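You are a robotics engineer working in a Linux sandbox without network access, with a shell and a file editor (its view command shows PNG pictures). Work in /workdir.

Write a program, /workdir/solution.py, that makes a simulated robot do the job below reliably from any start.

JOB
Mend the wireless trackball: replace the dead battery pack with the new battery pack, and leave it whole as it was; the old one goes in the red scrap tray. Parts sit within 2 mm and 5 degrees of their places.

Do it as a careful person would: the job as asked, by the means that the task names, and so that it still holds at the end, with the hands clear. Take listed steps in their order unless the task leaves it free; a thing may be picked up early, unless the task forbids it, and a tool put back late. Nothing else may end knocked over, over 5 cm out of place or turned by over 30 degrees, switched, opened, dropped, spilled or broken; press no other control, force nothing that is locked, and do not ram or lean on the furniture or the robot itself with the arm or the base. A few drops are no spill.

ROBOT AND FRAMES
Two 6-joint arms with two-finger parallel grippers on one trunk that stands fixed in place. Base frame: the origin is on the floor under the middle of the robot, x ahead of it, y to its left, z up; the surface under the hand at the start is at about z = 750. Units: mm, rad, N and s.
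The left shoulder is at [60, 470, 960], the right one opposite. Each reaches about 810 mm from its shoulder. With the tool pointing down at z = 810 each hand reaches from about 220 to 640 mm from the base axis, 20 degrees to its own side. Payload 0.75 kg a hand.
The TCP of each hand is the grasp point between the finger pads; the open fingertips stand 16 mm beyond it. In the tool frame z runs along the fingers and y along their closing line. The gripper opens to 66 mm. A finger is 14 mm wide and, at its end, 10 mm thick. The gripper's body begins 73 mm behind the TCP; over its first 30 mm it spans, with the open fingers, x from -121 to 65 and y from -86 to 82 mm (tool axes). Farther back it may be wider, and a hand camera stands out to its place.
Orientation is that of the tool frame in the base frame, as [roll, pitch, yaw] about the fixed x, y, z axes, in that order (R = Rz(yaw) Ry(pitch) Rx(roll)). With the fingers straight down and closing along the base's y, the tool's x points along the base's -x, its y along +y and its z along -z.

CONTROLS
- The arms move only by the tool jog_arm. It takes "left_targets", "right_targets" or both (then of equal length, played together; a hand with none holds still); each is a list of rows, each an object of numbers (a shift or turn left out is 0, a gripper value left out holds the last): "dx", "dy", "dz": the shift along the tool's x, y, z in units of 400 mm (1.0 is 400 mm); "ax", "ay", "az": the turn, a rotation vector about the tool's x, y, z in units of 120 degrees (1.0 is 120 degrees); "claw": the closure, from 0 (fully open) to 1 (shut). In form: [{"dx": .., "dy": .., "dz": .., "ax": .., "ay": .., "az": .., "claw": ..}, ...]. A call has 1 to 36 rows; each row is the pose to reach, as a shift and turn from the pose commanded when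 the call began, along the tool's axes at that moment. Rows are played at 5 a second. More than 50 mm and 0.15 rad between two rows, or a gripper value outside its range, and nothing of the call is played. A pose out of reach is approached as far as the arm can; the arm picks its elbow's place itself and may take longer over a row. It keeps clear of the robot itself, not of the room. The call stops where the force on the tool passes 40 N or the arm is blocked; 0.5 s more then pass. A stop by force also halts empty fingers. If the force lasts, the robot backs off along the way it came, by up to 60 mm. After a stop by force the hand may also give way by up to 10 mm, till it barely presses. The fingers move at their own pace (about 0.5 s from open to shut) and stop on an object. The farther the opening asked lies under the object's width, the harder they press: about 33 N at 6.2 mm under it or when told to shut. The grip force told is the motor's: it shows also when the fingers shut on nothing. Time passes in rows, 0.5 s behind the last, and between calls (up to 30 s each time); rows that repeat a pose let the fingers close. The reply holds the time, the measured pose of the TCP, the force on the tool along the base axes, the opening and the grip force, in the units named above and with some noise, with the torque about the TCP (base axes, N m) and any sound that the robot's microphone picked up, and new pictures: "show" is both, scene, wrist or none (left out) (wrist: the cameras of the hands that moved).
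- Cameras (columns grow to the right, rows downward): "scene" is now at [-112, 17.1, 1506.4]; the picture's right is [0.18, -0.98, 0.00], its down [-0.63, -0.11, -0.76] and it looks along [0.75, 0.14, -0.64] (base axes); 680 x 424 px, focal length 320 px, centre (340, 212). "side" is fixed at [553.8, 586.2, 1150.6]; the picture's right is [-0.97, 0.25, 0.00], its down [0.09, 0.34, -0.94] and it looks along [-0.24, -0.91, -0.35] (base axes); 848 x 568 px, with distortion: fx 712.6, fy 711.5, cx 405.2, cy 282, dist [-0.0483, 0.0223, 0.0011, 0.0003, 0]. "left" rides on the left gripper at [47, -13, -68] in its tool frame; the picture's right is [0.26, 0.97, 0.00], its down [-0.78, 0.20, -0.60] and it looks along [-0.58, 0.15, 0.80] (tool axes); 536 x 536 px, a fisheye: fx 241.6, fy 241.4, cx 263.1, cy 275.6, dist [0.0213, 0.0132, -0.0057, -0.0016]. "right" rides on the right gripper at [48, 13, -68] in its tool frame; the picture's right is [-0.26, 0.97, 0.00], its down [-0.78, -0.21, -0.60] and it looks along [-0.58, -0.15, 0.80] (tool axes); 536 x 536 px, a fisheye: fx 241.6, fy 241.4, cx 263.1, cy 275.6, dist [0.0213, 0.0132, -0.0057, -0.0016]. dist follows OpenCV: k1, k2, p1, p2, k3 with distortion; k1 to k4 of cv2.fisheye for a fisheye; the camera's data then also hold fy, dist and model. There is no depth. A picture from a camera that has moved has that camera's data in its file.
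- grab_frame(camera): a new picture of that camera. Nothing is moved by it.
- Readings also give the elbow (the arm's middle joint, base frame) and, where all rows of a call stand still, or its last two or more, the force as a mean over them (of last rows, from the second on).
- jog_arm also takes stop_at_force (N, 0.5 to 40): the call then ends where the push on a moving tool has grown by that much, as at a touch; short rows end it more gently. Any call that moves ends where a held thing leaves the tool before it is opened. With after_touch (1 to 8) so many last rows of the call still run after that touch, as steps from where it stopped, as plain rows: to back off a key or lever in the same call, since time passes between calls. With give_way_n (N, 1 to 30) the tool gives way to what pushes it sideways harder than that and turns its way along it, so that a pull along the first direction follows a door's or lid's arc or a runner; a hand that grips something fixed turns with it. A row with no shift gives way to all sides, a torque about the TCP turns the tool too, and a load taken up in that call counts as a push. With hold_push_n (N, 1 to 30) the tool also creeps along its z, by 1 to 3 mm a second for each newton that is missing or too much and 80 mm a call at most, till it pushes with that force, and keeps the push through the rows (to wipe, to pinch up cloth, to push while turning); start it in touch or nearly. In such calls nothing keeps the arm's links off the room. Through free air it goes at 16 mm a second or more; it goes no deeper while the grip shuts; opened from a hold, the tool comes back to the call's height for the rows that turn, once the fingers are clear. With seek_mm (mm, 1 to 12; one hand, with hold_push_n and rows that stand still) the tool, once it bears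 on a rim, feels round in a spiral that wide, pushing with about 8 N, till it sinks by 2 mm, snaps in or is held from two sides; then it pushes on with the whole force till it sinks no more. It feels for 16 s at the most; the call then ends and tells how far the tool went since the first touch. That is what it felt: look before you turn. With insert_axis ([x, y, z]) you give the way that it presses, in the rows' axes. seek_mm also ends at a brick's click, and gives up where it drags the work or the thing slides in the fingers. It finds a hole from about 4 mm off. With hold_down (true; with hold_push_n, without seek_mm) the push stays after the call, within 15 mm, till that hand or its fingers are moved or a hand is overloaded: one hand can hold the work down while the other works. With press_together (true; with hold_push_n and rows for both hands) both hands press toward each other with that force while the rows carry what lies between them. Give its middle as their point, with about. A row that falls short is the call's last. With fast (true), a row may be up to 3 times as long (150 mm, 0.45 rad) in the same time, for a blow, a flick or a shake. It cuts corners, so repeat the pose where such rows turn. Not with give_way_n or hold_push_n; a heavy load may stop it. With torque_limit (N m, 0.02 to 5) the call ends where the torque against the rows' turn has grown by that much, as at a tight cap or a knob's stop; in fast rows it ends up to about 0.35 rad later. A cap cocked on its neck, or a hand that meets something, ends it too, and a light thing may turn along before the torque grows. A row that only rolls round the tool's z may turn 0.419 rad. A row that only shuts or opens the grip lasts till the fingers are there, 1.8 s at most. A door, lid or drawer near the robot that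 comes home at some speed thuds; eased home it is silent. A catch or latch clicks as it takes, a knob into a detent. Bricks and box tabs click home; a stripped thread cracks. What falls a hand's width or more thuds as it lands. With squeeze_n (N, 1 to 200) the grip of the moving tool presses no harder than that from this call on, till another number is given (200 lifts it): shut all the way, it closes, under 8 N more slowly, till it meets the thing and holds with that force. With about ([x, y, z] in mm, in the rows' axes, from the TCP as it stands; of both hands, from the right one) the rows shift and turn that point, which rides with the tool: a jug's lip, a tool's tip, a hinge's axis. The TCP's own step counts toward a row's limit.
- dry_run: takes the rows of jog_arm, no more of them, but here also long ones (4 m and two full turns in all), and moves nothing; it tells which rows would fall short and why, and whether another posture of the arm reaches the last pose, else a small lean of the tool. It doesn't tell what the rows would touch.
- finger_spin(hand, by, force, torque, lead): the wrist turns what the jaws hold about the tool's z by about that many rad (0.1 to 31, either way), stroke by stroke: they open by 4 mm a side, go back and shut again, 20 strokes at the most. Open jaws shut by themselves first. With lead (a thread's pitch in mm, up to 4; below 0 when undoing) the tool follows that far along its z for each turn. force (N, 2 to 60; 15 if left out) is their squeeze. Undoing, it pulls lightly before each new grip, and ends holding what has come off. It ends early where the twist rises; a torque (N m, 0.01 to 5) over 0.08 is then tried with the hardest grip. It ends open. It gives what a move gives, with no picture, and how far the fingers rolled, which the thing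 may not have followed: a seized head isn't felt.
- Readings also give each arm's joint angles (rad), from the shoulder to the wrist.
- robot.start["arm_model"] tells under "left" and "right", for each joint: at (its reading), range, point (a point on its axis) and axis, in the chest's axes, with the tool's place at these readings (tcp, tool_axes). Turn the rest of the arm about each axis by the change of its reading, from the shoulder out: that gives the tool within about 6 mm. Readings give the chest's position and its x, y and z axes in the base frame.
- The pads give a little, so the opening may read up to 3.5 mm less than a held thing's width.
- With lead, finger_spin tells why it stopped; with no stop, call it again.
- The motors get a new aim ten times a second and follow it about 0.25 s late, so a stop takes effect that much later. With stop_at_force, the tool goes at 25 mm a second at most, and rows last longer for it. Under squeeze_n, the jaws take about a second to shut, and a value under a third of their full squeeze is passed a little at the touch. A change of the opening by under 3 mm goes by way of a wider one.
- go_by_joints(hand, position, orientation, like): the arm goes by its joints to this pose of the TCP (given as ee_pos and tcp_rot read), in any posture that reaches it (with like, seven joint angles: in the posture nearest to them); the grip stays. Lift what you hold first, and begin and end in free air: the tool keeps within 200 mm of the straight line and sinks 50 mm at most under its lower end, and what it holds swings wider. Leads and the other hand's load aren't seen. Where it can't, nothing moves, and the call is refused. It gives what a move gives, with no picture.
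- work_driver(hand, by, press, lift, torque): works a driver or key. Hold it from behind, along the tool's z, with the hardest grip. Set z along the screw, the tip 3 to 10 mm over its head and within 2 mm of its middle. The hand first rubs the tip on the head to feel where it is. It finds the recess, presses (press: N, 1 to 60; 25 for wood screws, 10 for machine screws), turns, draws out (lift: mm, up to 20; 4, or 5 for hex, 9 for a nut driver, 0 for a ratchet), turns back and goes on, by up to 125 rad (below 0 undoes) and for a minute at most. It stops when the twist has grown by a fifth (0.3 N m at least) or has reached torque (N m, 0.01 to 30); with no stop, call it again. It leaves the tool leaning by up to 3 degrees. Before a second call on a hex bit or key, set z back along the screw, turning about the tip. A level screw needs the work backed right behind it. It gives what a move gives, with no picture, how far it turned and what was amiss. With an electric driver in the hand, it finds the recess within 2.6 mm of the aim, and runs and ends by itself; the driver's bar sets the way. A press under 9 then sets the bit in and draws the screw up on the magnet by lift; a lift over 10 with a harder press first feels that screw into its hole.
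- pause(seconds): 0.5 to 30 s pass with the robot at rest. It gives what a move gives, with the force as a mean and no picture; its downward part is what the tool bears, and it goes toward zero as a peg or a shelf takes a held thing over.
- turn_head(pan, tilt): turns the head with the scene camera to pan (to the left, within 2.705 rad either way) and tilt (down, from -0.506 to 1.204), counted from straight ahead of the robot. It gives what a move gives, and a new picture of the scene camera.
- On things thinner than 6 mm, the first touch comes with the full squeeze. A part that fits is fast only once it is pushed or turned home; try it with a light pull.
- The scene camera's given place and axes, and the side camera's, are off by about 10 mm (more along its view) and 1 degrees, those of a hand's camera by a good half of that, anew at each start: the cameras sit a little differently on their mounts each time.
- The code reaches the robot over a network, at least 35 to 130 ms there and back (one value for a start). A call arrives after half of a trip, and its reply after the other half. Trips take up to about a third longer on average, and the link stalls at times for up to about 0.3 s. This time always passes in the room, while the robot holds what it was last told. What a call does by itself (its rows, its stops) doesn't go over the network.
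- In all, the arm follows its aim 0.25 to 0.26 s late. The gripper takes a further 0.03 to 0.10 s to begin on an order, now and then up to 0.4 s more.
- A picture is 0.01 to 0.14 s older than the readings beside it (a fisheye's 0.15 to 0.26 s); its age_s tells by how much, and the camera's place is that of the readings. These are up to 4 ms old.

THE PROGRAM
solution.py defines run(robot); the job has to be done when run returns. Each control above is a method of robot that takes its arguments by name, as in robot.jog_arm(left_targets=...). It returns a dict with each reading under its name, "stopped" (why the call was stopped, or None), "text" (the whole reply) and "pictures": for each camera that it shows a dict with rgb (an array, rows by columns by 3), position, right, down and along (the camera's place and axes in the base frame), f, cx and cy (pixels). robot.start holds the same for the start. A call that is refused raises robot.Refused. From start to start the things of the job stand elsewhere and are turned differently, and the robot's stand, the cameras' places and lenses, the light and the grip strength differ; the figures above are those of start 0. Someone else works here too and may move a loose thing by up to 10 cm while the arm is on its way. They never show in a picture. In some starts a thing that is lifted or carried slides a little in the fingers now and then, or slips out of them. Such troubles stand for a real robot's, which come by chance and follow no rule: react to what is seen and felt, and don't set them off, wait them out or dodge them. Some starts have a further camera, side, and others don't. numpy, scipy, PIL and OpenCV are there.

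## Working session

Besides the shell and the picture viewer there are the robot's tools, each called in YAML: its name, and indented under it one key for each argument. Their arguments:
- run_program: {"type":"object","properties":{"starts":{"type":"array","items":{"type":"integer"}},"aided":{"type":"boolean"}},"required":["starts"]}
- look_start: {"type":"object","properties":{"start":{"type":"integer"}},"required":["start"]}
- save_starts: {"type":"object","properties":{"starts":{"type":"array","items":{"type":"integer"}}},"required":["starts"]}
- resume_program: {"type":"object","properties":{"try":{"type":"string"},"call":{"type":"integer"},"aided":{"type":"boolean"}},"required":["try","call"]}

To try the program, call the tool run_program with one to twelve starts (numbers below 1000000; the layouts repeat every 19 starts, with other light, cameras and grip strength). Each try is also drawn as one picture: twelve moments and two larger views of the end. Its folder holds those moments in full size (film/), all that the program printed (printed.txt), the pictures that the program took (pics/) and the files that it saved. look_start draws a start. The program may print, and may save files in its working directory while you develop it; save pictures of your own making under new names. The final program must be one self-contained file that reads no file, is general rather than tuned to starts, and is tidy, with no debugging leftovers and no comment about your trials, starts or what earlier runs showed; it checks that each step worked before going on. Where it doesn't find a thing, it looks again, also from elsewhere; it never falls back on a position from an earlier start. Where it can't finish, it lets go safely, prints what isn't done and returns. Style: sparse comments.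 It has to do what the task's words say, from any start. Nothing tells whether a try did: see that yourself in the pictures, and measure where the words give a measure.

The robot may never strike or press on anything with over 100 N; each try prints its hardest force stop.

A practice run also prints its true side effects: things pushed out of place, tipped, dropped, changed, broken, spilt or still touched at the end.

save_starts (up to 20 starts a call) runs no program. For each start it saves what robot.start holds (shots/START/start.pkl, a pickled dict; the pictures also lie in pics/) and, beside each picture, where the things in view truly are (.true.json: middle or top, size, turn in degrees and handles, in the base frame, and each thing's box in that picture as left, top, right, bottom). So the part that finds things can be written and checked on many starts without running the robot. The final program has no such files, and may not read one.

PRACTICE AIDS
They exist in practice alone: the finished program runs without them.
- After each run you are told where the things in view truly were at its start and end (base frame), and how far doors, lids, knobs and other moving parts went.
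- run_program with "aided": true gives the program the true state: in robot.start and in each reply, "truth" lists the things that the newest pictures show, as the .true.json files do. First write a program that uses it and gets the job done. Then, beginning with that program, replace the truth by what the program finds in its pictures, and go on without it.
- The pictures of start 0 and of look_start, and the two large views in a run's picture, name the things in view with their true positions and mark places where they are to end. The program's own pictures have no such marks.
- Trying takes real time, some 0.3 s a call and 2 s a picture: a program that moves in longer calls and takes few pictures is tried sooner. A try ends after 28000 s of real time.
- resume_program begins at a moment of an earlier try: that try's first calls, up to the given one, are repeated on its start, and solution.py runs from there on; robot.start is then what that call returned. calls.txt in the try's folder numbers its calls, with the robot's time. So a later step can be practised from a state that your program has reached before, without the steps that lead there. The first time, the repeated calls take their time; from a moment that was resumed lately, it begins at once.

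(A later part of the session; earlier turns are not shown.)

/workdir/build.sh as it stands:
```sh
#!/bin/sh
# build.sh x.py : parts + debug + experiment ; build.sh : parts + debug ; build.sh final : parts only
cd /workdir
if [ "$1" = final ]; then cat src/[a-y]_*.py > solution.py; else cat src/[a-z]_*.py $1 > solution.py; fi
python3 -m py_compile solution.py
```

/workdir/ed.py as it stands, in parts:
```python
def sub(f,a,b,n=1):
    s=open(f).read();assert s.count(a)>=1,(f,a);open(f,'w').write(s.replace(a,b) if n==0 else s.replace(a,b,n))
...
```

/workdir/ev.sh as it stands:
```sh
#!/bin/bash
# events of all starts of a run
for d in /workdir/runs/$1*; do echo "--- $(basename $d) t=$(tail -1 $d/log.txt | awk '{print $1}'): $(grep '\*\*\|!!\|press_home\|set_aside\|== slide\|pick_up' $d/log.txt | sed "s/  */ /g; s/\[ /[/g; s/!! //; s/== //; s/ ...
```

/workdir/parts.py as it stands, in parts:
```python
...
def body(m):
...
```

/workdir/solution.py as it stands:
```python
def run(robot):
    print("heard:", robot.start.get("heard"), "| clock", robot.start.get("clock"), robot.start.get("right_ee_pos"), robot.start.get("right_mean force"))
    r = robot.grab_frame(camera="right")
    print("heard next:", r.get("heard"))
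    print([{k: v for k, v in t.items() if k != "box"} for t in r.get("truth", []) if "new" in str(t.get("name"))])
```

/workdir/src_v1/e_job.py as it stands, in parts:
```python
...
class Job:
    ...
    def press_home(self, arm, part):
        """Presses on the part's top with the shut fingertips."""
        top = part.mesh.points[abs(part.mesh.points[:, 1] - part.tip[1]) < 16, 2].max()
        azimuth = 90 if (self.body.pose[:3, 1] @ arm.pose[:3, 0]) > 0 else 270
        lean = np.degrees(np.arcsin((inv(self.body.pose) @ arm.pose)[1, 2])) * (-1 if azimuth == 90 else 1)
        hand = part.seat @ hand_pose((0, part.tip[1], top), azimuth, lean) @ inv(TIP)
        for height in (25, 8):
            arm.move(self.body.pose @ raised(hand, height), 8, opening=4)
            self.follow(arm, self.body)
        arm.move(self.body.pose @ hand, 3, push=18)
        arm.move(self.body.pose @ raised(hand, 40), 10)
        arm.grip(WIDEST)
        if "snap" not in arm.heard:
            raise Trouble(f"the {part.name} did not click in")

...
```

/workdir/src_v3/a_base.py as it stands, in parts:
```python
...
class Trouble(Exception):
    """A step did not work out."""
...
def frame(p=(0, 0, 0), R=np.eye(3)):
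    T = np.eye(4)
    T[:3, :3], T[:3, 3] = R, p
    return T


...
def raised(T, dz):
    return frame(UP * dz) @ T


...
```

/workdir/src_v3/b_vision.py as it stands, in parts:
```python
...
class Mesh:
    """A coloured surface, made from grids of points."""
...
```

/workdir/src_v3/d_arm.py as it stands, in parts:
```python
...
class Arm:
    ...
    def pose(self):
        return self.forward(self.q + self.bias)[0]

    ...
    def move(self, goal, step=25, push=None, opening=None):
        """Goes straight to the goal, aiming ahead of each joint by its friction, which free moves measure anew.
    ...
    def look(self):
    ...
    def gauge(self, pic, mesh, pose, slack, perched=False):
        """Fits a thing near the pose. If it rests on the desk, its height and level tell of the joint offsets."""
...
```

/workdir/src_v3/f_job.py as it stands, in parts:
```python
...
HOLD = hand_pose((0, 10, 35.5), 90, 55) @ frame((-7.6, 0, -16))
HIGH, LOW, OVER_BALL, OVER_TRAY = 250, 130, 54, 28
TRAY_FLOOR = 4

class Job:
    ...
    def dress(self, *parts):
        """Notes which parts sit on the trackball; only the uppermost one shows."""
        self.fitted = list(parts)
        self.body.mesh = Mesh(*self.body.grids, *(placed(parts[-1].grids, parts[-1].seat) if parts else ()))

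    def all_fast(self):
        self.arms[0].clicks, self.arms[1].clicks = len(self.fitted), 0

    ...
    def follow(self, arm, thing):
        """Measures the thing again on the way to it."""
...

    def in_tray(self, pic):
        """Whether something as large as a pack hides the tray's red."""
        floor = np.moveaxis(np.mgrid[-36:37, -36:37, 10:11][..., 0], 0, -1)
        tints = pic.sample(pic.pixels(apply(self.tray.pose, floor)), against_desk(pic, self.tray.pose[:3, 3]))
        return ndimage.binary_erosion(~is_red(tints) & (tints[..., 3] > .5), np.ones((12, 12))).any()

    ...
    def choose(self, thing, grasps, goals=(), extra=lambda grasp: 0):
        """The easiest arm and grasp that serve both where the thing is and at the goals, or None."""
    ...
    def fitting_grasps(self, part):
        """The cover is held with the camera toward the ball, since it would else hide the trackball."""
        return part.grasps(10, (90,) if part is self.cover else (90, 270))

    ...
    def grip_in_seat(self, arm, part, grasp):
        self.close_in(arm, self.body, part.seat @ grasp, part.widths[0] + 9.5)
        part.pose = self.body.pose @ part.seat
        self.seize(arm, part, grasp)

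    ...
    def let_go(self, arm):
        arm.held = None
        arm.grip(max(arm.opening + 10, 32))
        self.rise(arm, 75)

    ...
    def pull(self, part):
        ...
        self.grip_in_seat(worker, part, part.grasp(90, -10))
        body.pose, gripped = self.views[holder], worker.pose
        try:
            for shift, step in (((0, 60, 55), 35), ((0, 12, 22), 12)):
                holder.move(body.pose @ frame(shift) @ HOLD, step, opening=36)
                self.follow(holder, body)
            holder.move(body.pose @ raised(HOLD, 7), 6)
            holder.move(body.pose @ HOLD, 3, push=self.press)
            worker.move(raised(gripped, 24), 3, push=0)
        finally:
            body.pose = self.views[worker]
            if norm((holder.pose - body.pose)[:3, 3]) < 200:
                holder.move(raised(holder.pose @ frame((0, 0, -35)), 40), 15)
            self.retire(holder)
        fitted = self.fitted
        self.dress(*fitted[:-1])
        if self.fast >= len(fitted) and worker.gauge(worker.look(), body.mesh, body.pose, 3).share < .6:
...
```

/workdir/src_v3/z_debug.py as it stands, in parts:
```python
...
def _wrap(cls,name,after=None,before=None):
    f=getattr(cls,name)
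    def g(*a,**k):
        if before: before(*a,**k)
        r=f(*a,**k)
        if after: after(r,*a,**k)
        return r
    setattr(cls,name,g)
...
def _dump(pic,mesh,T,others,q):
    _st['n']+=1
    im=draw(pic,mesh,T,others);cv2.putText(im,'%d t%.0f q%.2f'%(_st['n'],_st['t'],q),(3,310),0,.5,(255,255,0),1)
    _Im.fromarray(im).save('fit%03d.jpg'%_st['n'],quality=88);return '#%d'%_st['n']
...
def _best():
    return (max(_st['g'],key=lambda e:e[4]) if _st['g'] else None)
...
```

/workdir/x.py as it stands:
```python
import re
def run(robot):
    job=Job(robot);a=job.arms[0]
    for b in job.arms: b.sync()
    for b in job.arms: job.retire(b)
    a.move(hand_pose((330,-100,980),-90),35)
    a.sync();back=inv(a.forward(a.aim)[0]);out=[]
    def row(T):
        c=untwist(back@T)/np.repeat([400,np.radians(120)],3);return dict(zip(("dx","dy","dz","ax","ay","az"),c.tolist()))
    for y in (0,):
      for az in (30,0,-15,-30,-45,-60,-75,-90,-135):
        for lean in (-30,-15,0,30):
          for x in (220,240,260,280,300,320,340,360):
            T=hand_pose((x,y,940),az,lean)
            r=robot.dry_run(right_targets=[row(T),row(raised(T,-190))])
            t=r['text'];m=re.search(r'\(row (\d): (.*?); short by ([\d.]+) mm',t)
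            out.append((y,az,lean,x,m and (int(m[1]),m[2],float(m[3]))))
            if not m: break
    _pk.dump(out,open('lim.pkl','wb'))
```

```bash
cd /workdir; cp final_v3.py solution.py; cat ed.py; cat x_drop.py; grep -n "def pull" -A34 src/f_job.py | tail -14; grep -n "def press_home" -A20 src/f_job.py
```

```text
def sub(f,a,b,n=1):
    s=open(f).read();assert s.count(a)>=1,(f,a);open(f,'w').write(s.replace(a,b) if n==0 else s.replace(a,b,n))
B,V,S,A,J,Z=['/workdir/src/%s.py'%n for n in('a_base','b_vision','c_shapes','d_arm','f_job','z_debug')];T='/workdir/src/e_things.py'

import os,random
_rng=random.Random();_drops={}
def _plan(robot):
    _rng.seed(int(sum(abs(v) for v in robot.start['left_ee_pos'])*10)+SEED)
    for n in WHO: _drops[n]=_rng.choice(WHEN[n])
    say('!! plan',_drops)
WHEN={'cover':[0,1,1],'dead pack':[0,1,1],'new pack':[0,1,1,2],'cover2':[0,1,1,2,3]}
_play=Arm.play;_seen={}
def play(s,aims,opening=None,**k):
    n=s.held and s.held.name
    if n=='cover' and _job[0].new in _job[0].fitted: n='cover2'
    if n in _drops and len(aims)>3 and s.held not in _job[0].fitted and not k:
        if _drops[n]==0:
            del _drops[n];m=max(1,int(len(aims)*_rng.uniform(.6,1) if s.held.lowest(s.pose@s.in_hand)<20 else len(aims)*_rng.random()))
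            _play(s,aims[:m],opening);say('!! DROP',n,show(s.pose@s.in_hand))
            _play(s,[s.aim]*4,66,squeeze_n=200);_play(s,[raised_aim(s)]*2);_play(s,[s.aim]*5,0,squeeze_n=25)
            s.sync();raise Trouble('test drop')
        _drops[n]-=1
    return _play(s,aims,opening,**k)
def raised_aim(s):
    q=s.solve(s.eased(raised(s.pose,25)),s.q);return s.aim if q is None else q+s.lags(q)[0]
Arm.play=play
_job=[]
_wrap(Job,'__init__',lambda r,s,robot:(_job.append(s),_plan(robot)))
SEED=1;WHO=['cover','cover2']
def run(robot):
    job=Job(robot)
    steps=[job.begin,job.take_off_cover,job.scrap_dead_pack,lambda: job.install(job.new),lambda: job.install(job.cover),job.put_back][:UPTO]
    _att=job.attempt
    def att(*a):
        if _st['t']>LIMIT: raise SystemExit
        return _att(*a)
    job.attempt=att
    try:
        while steps and job.complete(steps[0],'step%d'%(UPTO-len(steps))): steps.pop(0)
    except SystemExit: print('time')
    job.attempt=_att;job.leave();print('left',len(steps))
UPTO=6;LIMIT=1100
436-            self.retire(holder)
437-        fitted = self.fitted
438-        self.dress(*fitted[:-1])
439-        if self.fast >= len(fitted) and worker.gauge(worker.look(), body.mesh, body.pose, 3).share < .6:
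440-            self.dress(*fitted)
441-            self.press += 4
442-            raise Trouble(f"the {part.name} did not come off")
443-        self.all_fast()
444-        self.carry(worker, worker.pose, OVER_BALL, 10)
445-        self.feel(worker, self.follow(worker, body), body)
446-
447-    def pick_up(self, part):
448-        """Finds a loose part and lifts it: held for its seat if that can be done, else so as to get it upright."""
449-        seer = self.locate(part)
548:    def press_home(self, part):
549-        """Presses on the part's top with the shut fingertips; if it does not click, takes it up for another try."""
550-        choice = self.choose(self.body, [part.seat @ grasp for grasp in self.fitting_grasps(part)])
551-        if choice is None:
552-            raise Trouble(f"no hand reaches the {part.name}")
553-        arm, grasp = choice
554-        if arm.pose[2, 3] > DESK_Z + LOW + 20:
555-            self.locate(self.body, arm)
556-        self.check_seat(arm, part)
557-        press = raised(grasp, part.mesh.points[:, 2].max() - part.tip[2] - 1)
558-        self.close_in(arm, self.body, press, 4)
559-        for force in (18, 28):
560-            if self.fast < len(self.fitted):
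561-                arm.move(self.body.pose @ press, 3, push=force)
562-        self.rise(arm, 75)
563-        if self.fast < len(self.fitted):
564-            self.grip_in_seat(arm, part, inv(part.seat) @ grasp)
565-            self.dress(*self.fitted[:-1])
566-
567-    # ------------------------------------------------------------ steps: one action a call; True once nothing is left
568-
```

```bash
cd /workdir; cat > /tmp/e.py <<'EOF'
import sys; sys.path.insert(0,'/workdir')
from ed import *
sub(J,'''        fitted = self.fitted
        self.dress(*fitted[:-1])
        if self.fast >= len(fitted) and worker.gauge(worker.look(), body.mesh, body.pose, 3).share < .6:
            self.dress(*fitted)
            self.press += 4
            raise Trouble(f"the {part.name} did not come off")
        self.all_fast()
''','''        if self.lifts_body(worker):
            self.press += 4
            raise Trouble(f"the {part.name} did not come off")
        self.dress(*self.fitted[:-1])
        self.all_fast()
''')
sub(J,'worker.move(raised(gripped, 24), 3, push=0)','worker.move(raised(gripped, PULL), 3, push=0)')
sub(J,'HIGH, LOW, OVER_BALL, OVER_TRAY = 250, 130, 54, 28\nTRAY_FLOOR = 4','HIGH, LOW, OVER_BALL, OVER_TRAY = 250, 130, 54, 28\nTRAY_FLOOR, PULL = 4, 24')
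sub(J,'''    def in_tray(self, pic):''','''    def lifts_body(self, arm):
        """Whether the trackball has come up along with the part just pulled."""
        bare, seat, pic = Mesh(*self.body.grids), arm.held.seat, arm.look()
        poses = self.body.pose, arm.pose @ arm.in_hand @ inv(seat)
        found = max((arm.gauge(pic, bare, pose, 5, True) for pose in poses), key=lambda found: found.share)
        return found.share > .4 and ((found.pose - self.body.pose) @ seat)[2, 3] > PULL / 2

    def in_tray(self, pic):''')
sub(J,'''"""Presses on the part's top with the shut fingertips; if it does not click, takes it up for another try."""''',
 '''"""Presses on the part's top with the shut fingertips."""''')
sub(J,'''        if self.fast < len(self.fitted):
            self.grip_in_seat(arm, part, inv(part.seat) @ grasp)
            self.dress(*self.fitted[:-1])
''','''        if self.fast < len(self.fitted):
            self.try_pull(arm, part, inv(part.seat) @ grasp)

    def try_pull(self, arm, part, grasp):
        """Tries a part that gave no click: if it is fast the trackball comes along, else it is held for another go."""
        self.grip_in_seat(arm, part, grasp)
        gripped = arm.pose
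        arm.move(raised(gripped, PULL), 3, push=0)
        if self.lifts_body(arm):
            arm.move(gripped, 3, push=0)
            self.let_go(arm)
            self.follow(arm, self.body)
        else:
            self.dress(*self.fitted[:-1])
        self.all_fast()
''')
open(Z,'a').write('''def _lifts(r,s,arm):
    b=_best();z=[round(float(((e[0].place@e[2]-s.body.pose)@arm.held.seat)[2,3]),1) for e in _st['g']]
    say('   !! lifts',bool(r),z,[round(float(e[4]),2) for e in _st['g']],_dump(*b))
_wrap(Job,'lifts_body',_lifts,_clear)
_wrap(Job,'try_pull',before=lambda s,*a:say('== try_pull !!'))
''')
EOF
python3 /tmp/e.py
cat > x_deaf.py <<'EOF'

# test of the program's own checks: no sounds; first pull without the holding hand; first press left out
_listen=Arm.listen
def _deaf(s,reply):
    c=s.clicks;_listen(s,reply);s.clicks=c
Arm.listen=_deaf
_once=dict(hold=True,press=True)
_ph=Job.press_home
def _press_home(s,part):
    if _once['press']:
        _once['press']=False
        arm,grasp=s.choose(s.body,[part.seat@g for g in s.fitting_grasps(part)]);return s.try_pull(arm,part,inv(part.seat)@grasp)
    return _ph(s,part)
Job.press_home=_press_home
_mv=Arm.move
def _move2(s,goal,step=25,push=None,opening=None):
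    if push==14 and _once['hold']:
        _once['hold']=False;say('!! no hold');return _mv(s,raised(s.pose@frame((0,0,-35)),40),15)
    return _mv(s,goal,step,push,opening)
Arm.move=_move2
EOF
./build.sh x_deaf.py
```

```text
(no output)
```

run_program:
  starts: [1020,1016,1012,1023]

```text
start 1020: the program ran to its end; ended at 531 s after 372 calls; force stops 0; side effects: none; picture: runs/049_start1020/film.png
truly, at the start (base frame, mm): wireless trackball middle [406.0, -59.0, 772.0], turned -104.0 degrees; new battery pack middle [269.0, -28.0, 757.0], turned 163.0 degrees; palm cover middle [376.0, -52.0, 775.0], turned -104.0 degrees; red scrap tray top [340.0, -185.0, 754.0], turned -90.0 degrees; mug middle [560.0, 95.0, 797.0], turned -150.0 degrees; lid middle [620.0, -5.0, 960.0], turned -90.0 degrees; sponge middle [518.0, 225.0, 766.0]; water bottle middle [620.0, -5.0, 856.0], turned -90.0 degrees; print button middle [632.0, 204.0, 803.0], slid to -0.0 (shut 0.0, open 2.0); scrap tray middle [340.0, -185.0, 760.0], turned -90.0 degrees; red game controller right stick middle [571.0, 369.0, 801.0], turned to 0.0 degrees (shut -22.0, open 22.0); label printer lid middle [709.0, 230.0, 833.0], turned to -0.0 degrees (shut 0.0, open 105.0); label printer middle [673.0, 230.0, 788.0], turned -90.0 degrees; instruction card middle [363.0, -328.0, 751.0], turned -95.0 degrees; game case middle [600.0, -136.0, 785.0], turned -101.0 degrees; red game controller middle [557.0, 395.0, 771.0], turned -90.0 degrees
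truly, at the end (base frame, mm): wireless trackball middle [408.0, -58.0, 772.0], turned -104.0 degrees; new battery pack middle [385.0, -52.0, 765.0], turned -104.0 degrees; palm cover middle [378.0, -50.0, 775.0], turned -104.0 degrees; dead battery pack middle [340.0, -184.0, 761.0], turned 13.0 degrees; red scrap tray top [340.0, -185.0, 754.0], turned -90.0 degrees; instruction card middle [363.0, -328.0, 751.0], turned -95.0 degrees; scrap tray middle [340.0, -185.0, 760.0], turned -90.0 degrees; cross screwdriver middle [525.0, -315.0, 765.0], turned -76.0 degrees; red game controller right stick middle [571.0, 369.0, 801.0], turned to 0.0 degrees (shut -22.0, open 22.0); red game controller middle [557.0, 395.0, 771.0], turned -90.0 degrees; marker pen middle [525.0, 560.0, 759.0], turned -102.0 degrees; sponge middle [518.0, 225.0, 766.0]
truly, parts that move: print button slides from 0 (shut) to 2 (open) mm: -0 at the start, -0 to -0 on the way, -0 at the end; red game controller right stick turns from -22 (shut) to 22 (open) degrees: 0 at the start, 0 to 0 on the way, 0 at the end; label printer lid turns from 0 (shut) to 105 (open) degrees: -0 at the start, -0 to -0 on the way, -0 at the end; red game controller direction pad slides from 0 (shut) to 2 (open) mm: -0 at the start, -0 to -0 on the way, -0 at the end; red game controller left stick turns from -22 (shut) to 22 (open) degrees: 0 at the start, 0 to 0 on the way, 0 at the end; clone button slides from 0 (shut) to 2 (open) mm: -0 at the start, -0 to -0 on the way, -0 at the end; red game controller button 3 slides from 0 (shut) to 2 (open) mm: -0 at the start, -0 to -0 on the way, -0 at the end
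While taking off the cover: the cover did not come off
Done.

start 1016: the program ran to its end; ended at 596 s after 421 calls; force stops 0; side effects: none; picture: runs/049_start1016/film.png
truly, at the start (base frame, mm): wireless trackball middle [411.0, -33.0, 772.0], turned -100.0 degrees; new battery pack middle [349.0, 63.0, 757.0], turned -125.0 degrees; palm cover middle [381.0, -27.0, 775.0], turned -100.0 degrees; red scrap tray top [390.0, -135.0, 754.0], turned -90.0 degrees; scrap tray middle [390.0, -135.0, 760.0], turned -90.0 degrees; instruction card middle [402.0, -293.0, 751.0], turned -95.0 degrees; lid middle [670.0, 45.0, 960.0], turned -90.0 degrees; mug middle [610.0, 145.0, 797.0], turned -150.0 degrees
truly, at the end (base frame, mm): wireless trackball middle [411.0, -34.0, 772.0], turned -94.0 degrees; new battery pack middle [387.0, -32.0, 765.0], turned -94.0 degrees; palm cover middle [380.0, -31.0, 775.0], turned -94.0 degrees; dead battery pack middle [391.0, -133.0, 761.0], turned -7.0 degrees; red scrap tray top [390.0, -135.0, 754.0], turned -90.0 degrees; instruction card middle [402.0, -293.0, 751.0], turned -95.0 degrees; scrap tray middle [390.0, -135.0, 760.0], turned -90.0 degrees; sponge middle [568.0, 275.0, 766.0]; red game controller right stick middle [621.0, 419.0, 801.0], turned to 0.0 degrees (shut -22.0, open 22.0); cross screwdriver middle [575.0, -265.0, 765.0], turned -76.0 degrees; red game controller middle [607.0, 445.0, 771.0], turned -90.0 degrees; red game controller left stick middle [644.0, 497.0, 796.0], turned to 0.0 degrees (shut -22.0, open 22.0)
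truly, parts that move: red game controller right stick turns from -22 (shut) to 22 (open) degrees: 0 at the start, 0 to 0 on the way, 0 at the end; red game controller direction pad slides from 0 (shut) to 2 (open) mm: -0 at the start, -0 to -0 on the way, -0 at the end; red game controller left stick turns from -22 (shut) to 22 (open) degrees: 0 at the start, 0 to 0 on the way, 0 at the end; top pedestal drawer slides from 0 (shut) to 455 (open) mm: 0 at the start, 0 to 0 on the way, 0 at the end; print button slides from 0 (shut) to 2 (open) mm: -0 at the start, -0 to -0 on the way, -0 at the end; label printer lid turns from 0 (shut) to 105 (open) degrees: -0 at the start, -0 to -0 on the way, -0 at the end
While taking off the cover: the cover did not come off
While fitting the new pack: the right arm was stopped: stopped in row 8 (right hand): the held thing left the tool; the commanded pose is now the measured one
Done.

start 1012: the program ran to its end; ended at 623 s after 432 calls; force stops 0; side effects: none; picture: runs/049_start1012/film.png
truly, at the start (base frame, mm): wireless trackball middle [481.0, -56.0, 772.0], turned -88.0 degrees; new battery pack middle [518.0, 12.0, 757.0], turned -159.0 degrees; palm cover middle [450.0, -58.0, 775.0], turned -88.0 degrees; red scrap tray top [440.0, -185.0, 754.0], turned -90.0 degrees; scrap tray middle [440.0, -185.0, 760.0], turned -90.0 degrees; instruction card middle [473.0, -332.0, 751.0], turned -94.0 degrees; sponge middle [618.0, 225.0, 766.0]; cross screwdriver middle [625.0, -315.0, 765.0], turned -76.0 degrees; mug middle [660.0, 95.0, 797.0], turned -150.0 degrees; lid middle [720.0, -5.0, 960.0], turned -90.0 degrees; game case middle [700.0, -136.0, 785.0], turned -101.0 degrees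; water bottle middle [720.0, -5.0, 856.0], turned -90.0 degrees; game case middle [700.0, -133.0, 771.0], turned -84.0 degrees
truly, at the end (base frame, mm): wireless trackball middle [486.0, -64.0, 772.0], turned -89.0 degrees; new battery pack middle [462.0, -64.0, 765.0], turned -89.0 degrees; palm cover middle [456.0, -64.0, 775.0], turned -90.0 degrees; dead battery pack middle [441.0, -185.0, 761.0], turned -1.0 degrees; red scrap tray top [440.0, -185.0, 754.0], turned -90.0 degrees; instruction card middle [473.0, -332.0, 751.0], turned -94.0 degrees; scrap tray middle [440.0, -185.0, 760.0], turned -90.0 degrees; cross screwdriver middle [625.0, -315.0, 765.0], turned -76.0 degrees
truly, parts that move: top pedestal drawer slides from 0 (shut) to 455 (open) mm: 0 at the start, 0 to 0 on the way, 0 at the end; print button slides from 0 (shut) to 2 (open) mm: -0 at the start, -0 to -0 on the way, -0 at the end; red game controller right stick turns from -22 (shut) to 22 (open) degrees: 0 at the start, 0 to 0 on the way, 0 at the end; label printer lid turns from 0 (shut) to 105 (open) degrees: -0 at the start, -0 to -0 on the way, -0 at the end; red game controller button 2 slides from 0 (shut) to 2 (open) mm: -0 at the start, -0 to -0 on the way, -0 at the end; red game controller home button slides from 0 (shut) to 2 (open) mm: -0 at the start, -0 to -0 on the way, -0 at the end; red game controller button 3 slides from 0 (shut) to 2 (open) mm: -0 at the start, -0 to -0 on the way, -0 at the end; red game controller button 4 slides from 0 (shut) to 2 (open) mm: -0 at the start, -0 to -0 on the way, -0 at the end
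While taking off the cover: the cover did not come off
Done.

start 1023: the program ran to its end; ended at 557 s after 387 calls; force stops 0; side effects: none; picture: runs/049_start1023/film.png
truly, at the start (base frame, mm): wireless trackball middle [384.0, 119.0, 772.0], turned -38.0 degrees; new battery pack middle [323.0, 6.0, 757.0], turned 60.0 degrees; palm cover middle [365.0, 95.0, 775.0], turned -38.0 degrees; red scrap tray top [298.0, -100.0, 754.0], turned 10.0 degrees; scrap tray middle [298.0, -100.0, 760.0], turned 10.0 degrees; sponge middle [518.0, 225.0, 766.0]; lid middle [620.0, -5.0, 960.0], turned -90.0 degrees; mug middle [560.0, 95.0, 797.0], turned -150.0 degrees; instruction card middle [347.0, -282.0, 751.0], turned -81.0 degrees; print button middle [632.0, 204.0, 803.0], slid to -0.0 (shut 0.0, open 2.0); water bottle middle [620.0, -5.0, 856.0], turned -90.0 degrees; red game controller right stick middle [571.0, 369.0, 801.0], turned to 0.0 degrees (shut -22.0, open 22.0); game case middle [600.0, -136.0, 785.0], turned -101.0 degrees; red game controller middle [557.0, 395.0, 771.0], turned -90.0 degrees; game case middle [600.0, -133.0, 771.0], turned -84.0 degrees; red game controller direction pad middle [570.0, 421.0, 794.0], slid to -0.0 (shut 0.0, open 2.0)
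truly, at the end (base frame, mm): wireless trackball middle [385.0, 117.0, 772.0], turned -38.0 degrees; new battery pack middle [370.0, 98.0, 765.0], turned -38.0 degrees; palm cover middle [366.0, 93.0, 775.0], turned -38.0 degrees; dead battery pack middle [300.0, -102.0, 761.0], turned 179.0 degrees; red scrap tray top [298.0, -100.0, 754.0], turned 10.0 degrees; instruction card middle [347.0, -282.0, 751.0], turned -81.0 degrees; red game controller right stick middle [571.0, 369.0, 801.0], turned to 0.0 degrees (shut -22.0, open 22.0); red game controller direction pad middle [570.0, 421.0, 794.0], slid to -0.0 (shut 0.0, open 2.0); cross screwdriver middle [525.0, -315.0, 765.0], turned -76.0 degrees; red game controller home button middle [580.0, 395.0, 791.0], slid to -0.0 (shut 0.0, open 2.0); red game controller middle [557.0, 395.0, 771.0], turned -90.0 degrees; red game controller button 3 middle [580.0, 343.0, 791.0], slid to -0.0 (shut 0.0, open 2.0); marker pen middle [525.0, 560.0, 759.0], turned -102.0 degrees; sponge middle [518.0, 225.0, 766.0]; red game controller left stick middle [594.0, 447.0, 796.0], turned to 0.0 degrees (shut -22.0, open 22.0); scrap tray middle [298.0, -100.0, 760.0], turned 10.0 degrees
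truly, parts that move: print button slides from 0 (shut) to 2 (open) mm: -0 at the start, -0 to -0 on the way, -0 at the end; red game controller right stick turns from -22 (shut) to 22 (open) degrees: 0 at the start, 0 to 0 on the way, 0 at the end; red game controller direction pad slides from 0 (shut) to 2 (open) mm: -0 at the start, -0 to -0 on the way, -0 at the end; red game controller left stick turns from -22 (shut) to 22 (open) degrees: 0 at the start, 0 to 0 on the way, 0 at the end; label printer lid turns from 0 (shut) to 105 (open) degrees: -0 at the start, -0 to -0 on the way, -0 at the end; red game controller button 2 slides from 0 (shut) to 2 (open) mm: -0 at the start, -0 to -0 on the way, -0 at the end; red game controller home button slides from 0 (shut) to 2 (open) mm: -0 at the start, -0 to -0 on the way, -0 at the end; red game controller button 3 slides from 0 (shut) to 2 (open) mm: -0 at the start, -0 to -0 on the way, -0 at the end
While taking off the cover: the cover did not come off
Done.
```

```bash
cd /workdir; W=48 ./ev.sh 049 | sed 's/ shifted[^;]*;//g'
```

```text
--- 049_start1012 t=622.7:  26 slide right right ; 104 no hold; 115 lifts True [13.8, 27.4] [0.24, 0.94] #21; 115 ** TROUBLE the cover did not come off; 167 pop ; 177 lifts False [2.0, 18.3] [0.93, 0.31] #31; 179 set_aside right; 250 pop ; 258 lifts False [0.4, 23.7] [0.93, 0.27] #48; 278 pick_up new pack; 316 unsuited [-0.1 0.1 0. ] [-180. 30. -91.]; 316 set_aside left; 327 pick_up new pack; 355 unsuited [0.4 -1.3 4.6] [-180. -3. 90.]; 355 set_aside right; 381 pick_up new pack; 421 try_pull !!; 436 lifts False [0.3, 0.6] [0.91, 0.91] #101; 454 press_home new pack; 464 snap ; 471 try_pull !!; 486 lifts True [7.9, 20.7] [0.42, 0.94] #126; 492 pick_up cover; 535 snap ; 540 press_home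 cover; 556 try_pull !!; 569 lifts True [3.8, 23.6] [0.25, 0.95] #153; 592 slide right right ;
--- 049_start1016 t=595.5:  26 slide right right ; 102 no hold; 112 lifts True [6.0, 24.5] [0.3, 0.94] #20; 112 ** TROUBLE the cover did not come off; 164 pop ; 175 lifts False [2.6, 26.4] [0.96, 0.12] #30; 177 set_aside right; 224 pop ; 245 lifts False [0.7, 25.8] [0.95, 0.28] #47; 265 pick_up new pack; 289 289 unsuited [0.2 0.9 5.9] [180. -15. -90.]; 289 set_aside left; 315 pick_up new pack; 345 stopped in row 8 (right hand): the held thi; 347 ** TROUBLE the right arm was stopped: stopp; 347 pick_up new pack; 408 try_pull !!; 422 lifts False [-0.5, 5.2] [0.9, 0.52] #112; 436 snap ; 437 press_home new pack; 452 try_pull !!; 465 lifts True [12.5, 19.8] [0.59, 0.95] #135; 471 pick_up cover; 508 snap ; 513 press_home cover; 528 try_pull !!; 541 lifts True [8.4, 23.0] [0.24, 0.95] #166; 563 slide right right ;
--- 049_start1020 t=531.4:  26 slide right right ; 102 no hold; 113 lifts True [4.1, 29.9] [0.12, 0.95] #20; 113 ** TROUBLE the cover did not come off; 164 pop ; 174 lifts False [2.8, 22.6] [0.95, 0.29] #30; 176 set_aside right; 232 pop ; 242 lifts False [1.0, 1.4] [0.94, 0.94] #46; 244 272 pick_up new pack; 316 try_pull !!; 331 lifts False [0.8, 1.1] [0.88, 0.87] #81; 351 press_home new pack; 362 snap ; 368 try_pull !!; 383 lifts True [2.9, 20.4] [0.44, 0.93] #106; 389 pick_up cover; 438 snap ; 443 press_home cover; 461 try_pull !!; 476 lifts True [2.9, 25.1] [0.19, 0.94] #137; 499 slide right right ;
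--- 049_start1023 t=557.2:  31 slide left left ; 112 no hold; 123 lifts True [5.7, 26.1] [0.18, 0.9] #20; 123 ** TROUBLE the cover did not come off; 175 pop ; 185 lifts False [2.4, 24.0] [0.94, 0.13] #30; 187 set_aside left; 241 pop ; 251 lifts False [0.2, 26.1] [0.96, 0.15] #46; 287 pick_up new pack; 329 try_pull !!; 343 lifts False [1.8, 21.2] [0.87, 0.09] #77; 361 press_home new pack; 371 snap ; 377 try_pull !!; 390 lifts True [9.5, 22.6] [0.25, 0.92] #102; 396 pick_up cover; 433 snap ; 438 press_home cover; 453 try_pull !!; 467 lifts True [2.6, 23.6] [0.15, 0.88] #131; 490 slide left left ; 527 slide left left ;
```

```bash
cd /workdir; rm -rf src_v4; cp -r src src_v4; ./build.sh
```

```text
(no output)
```

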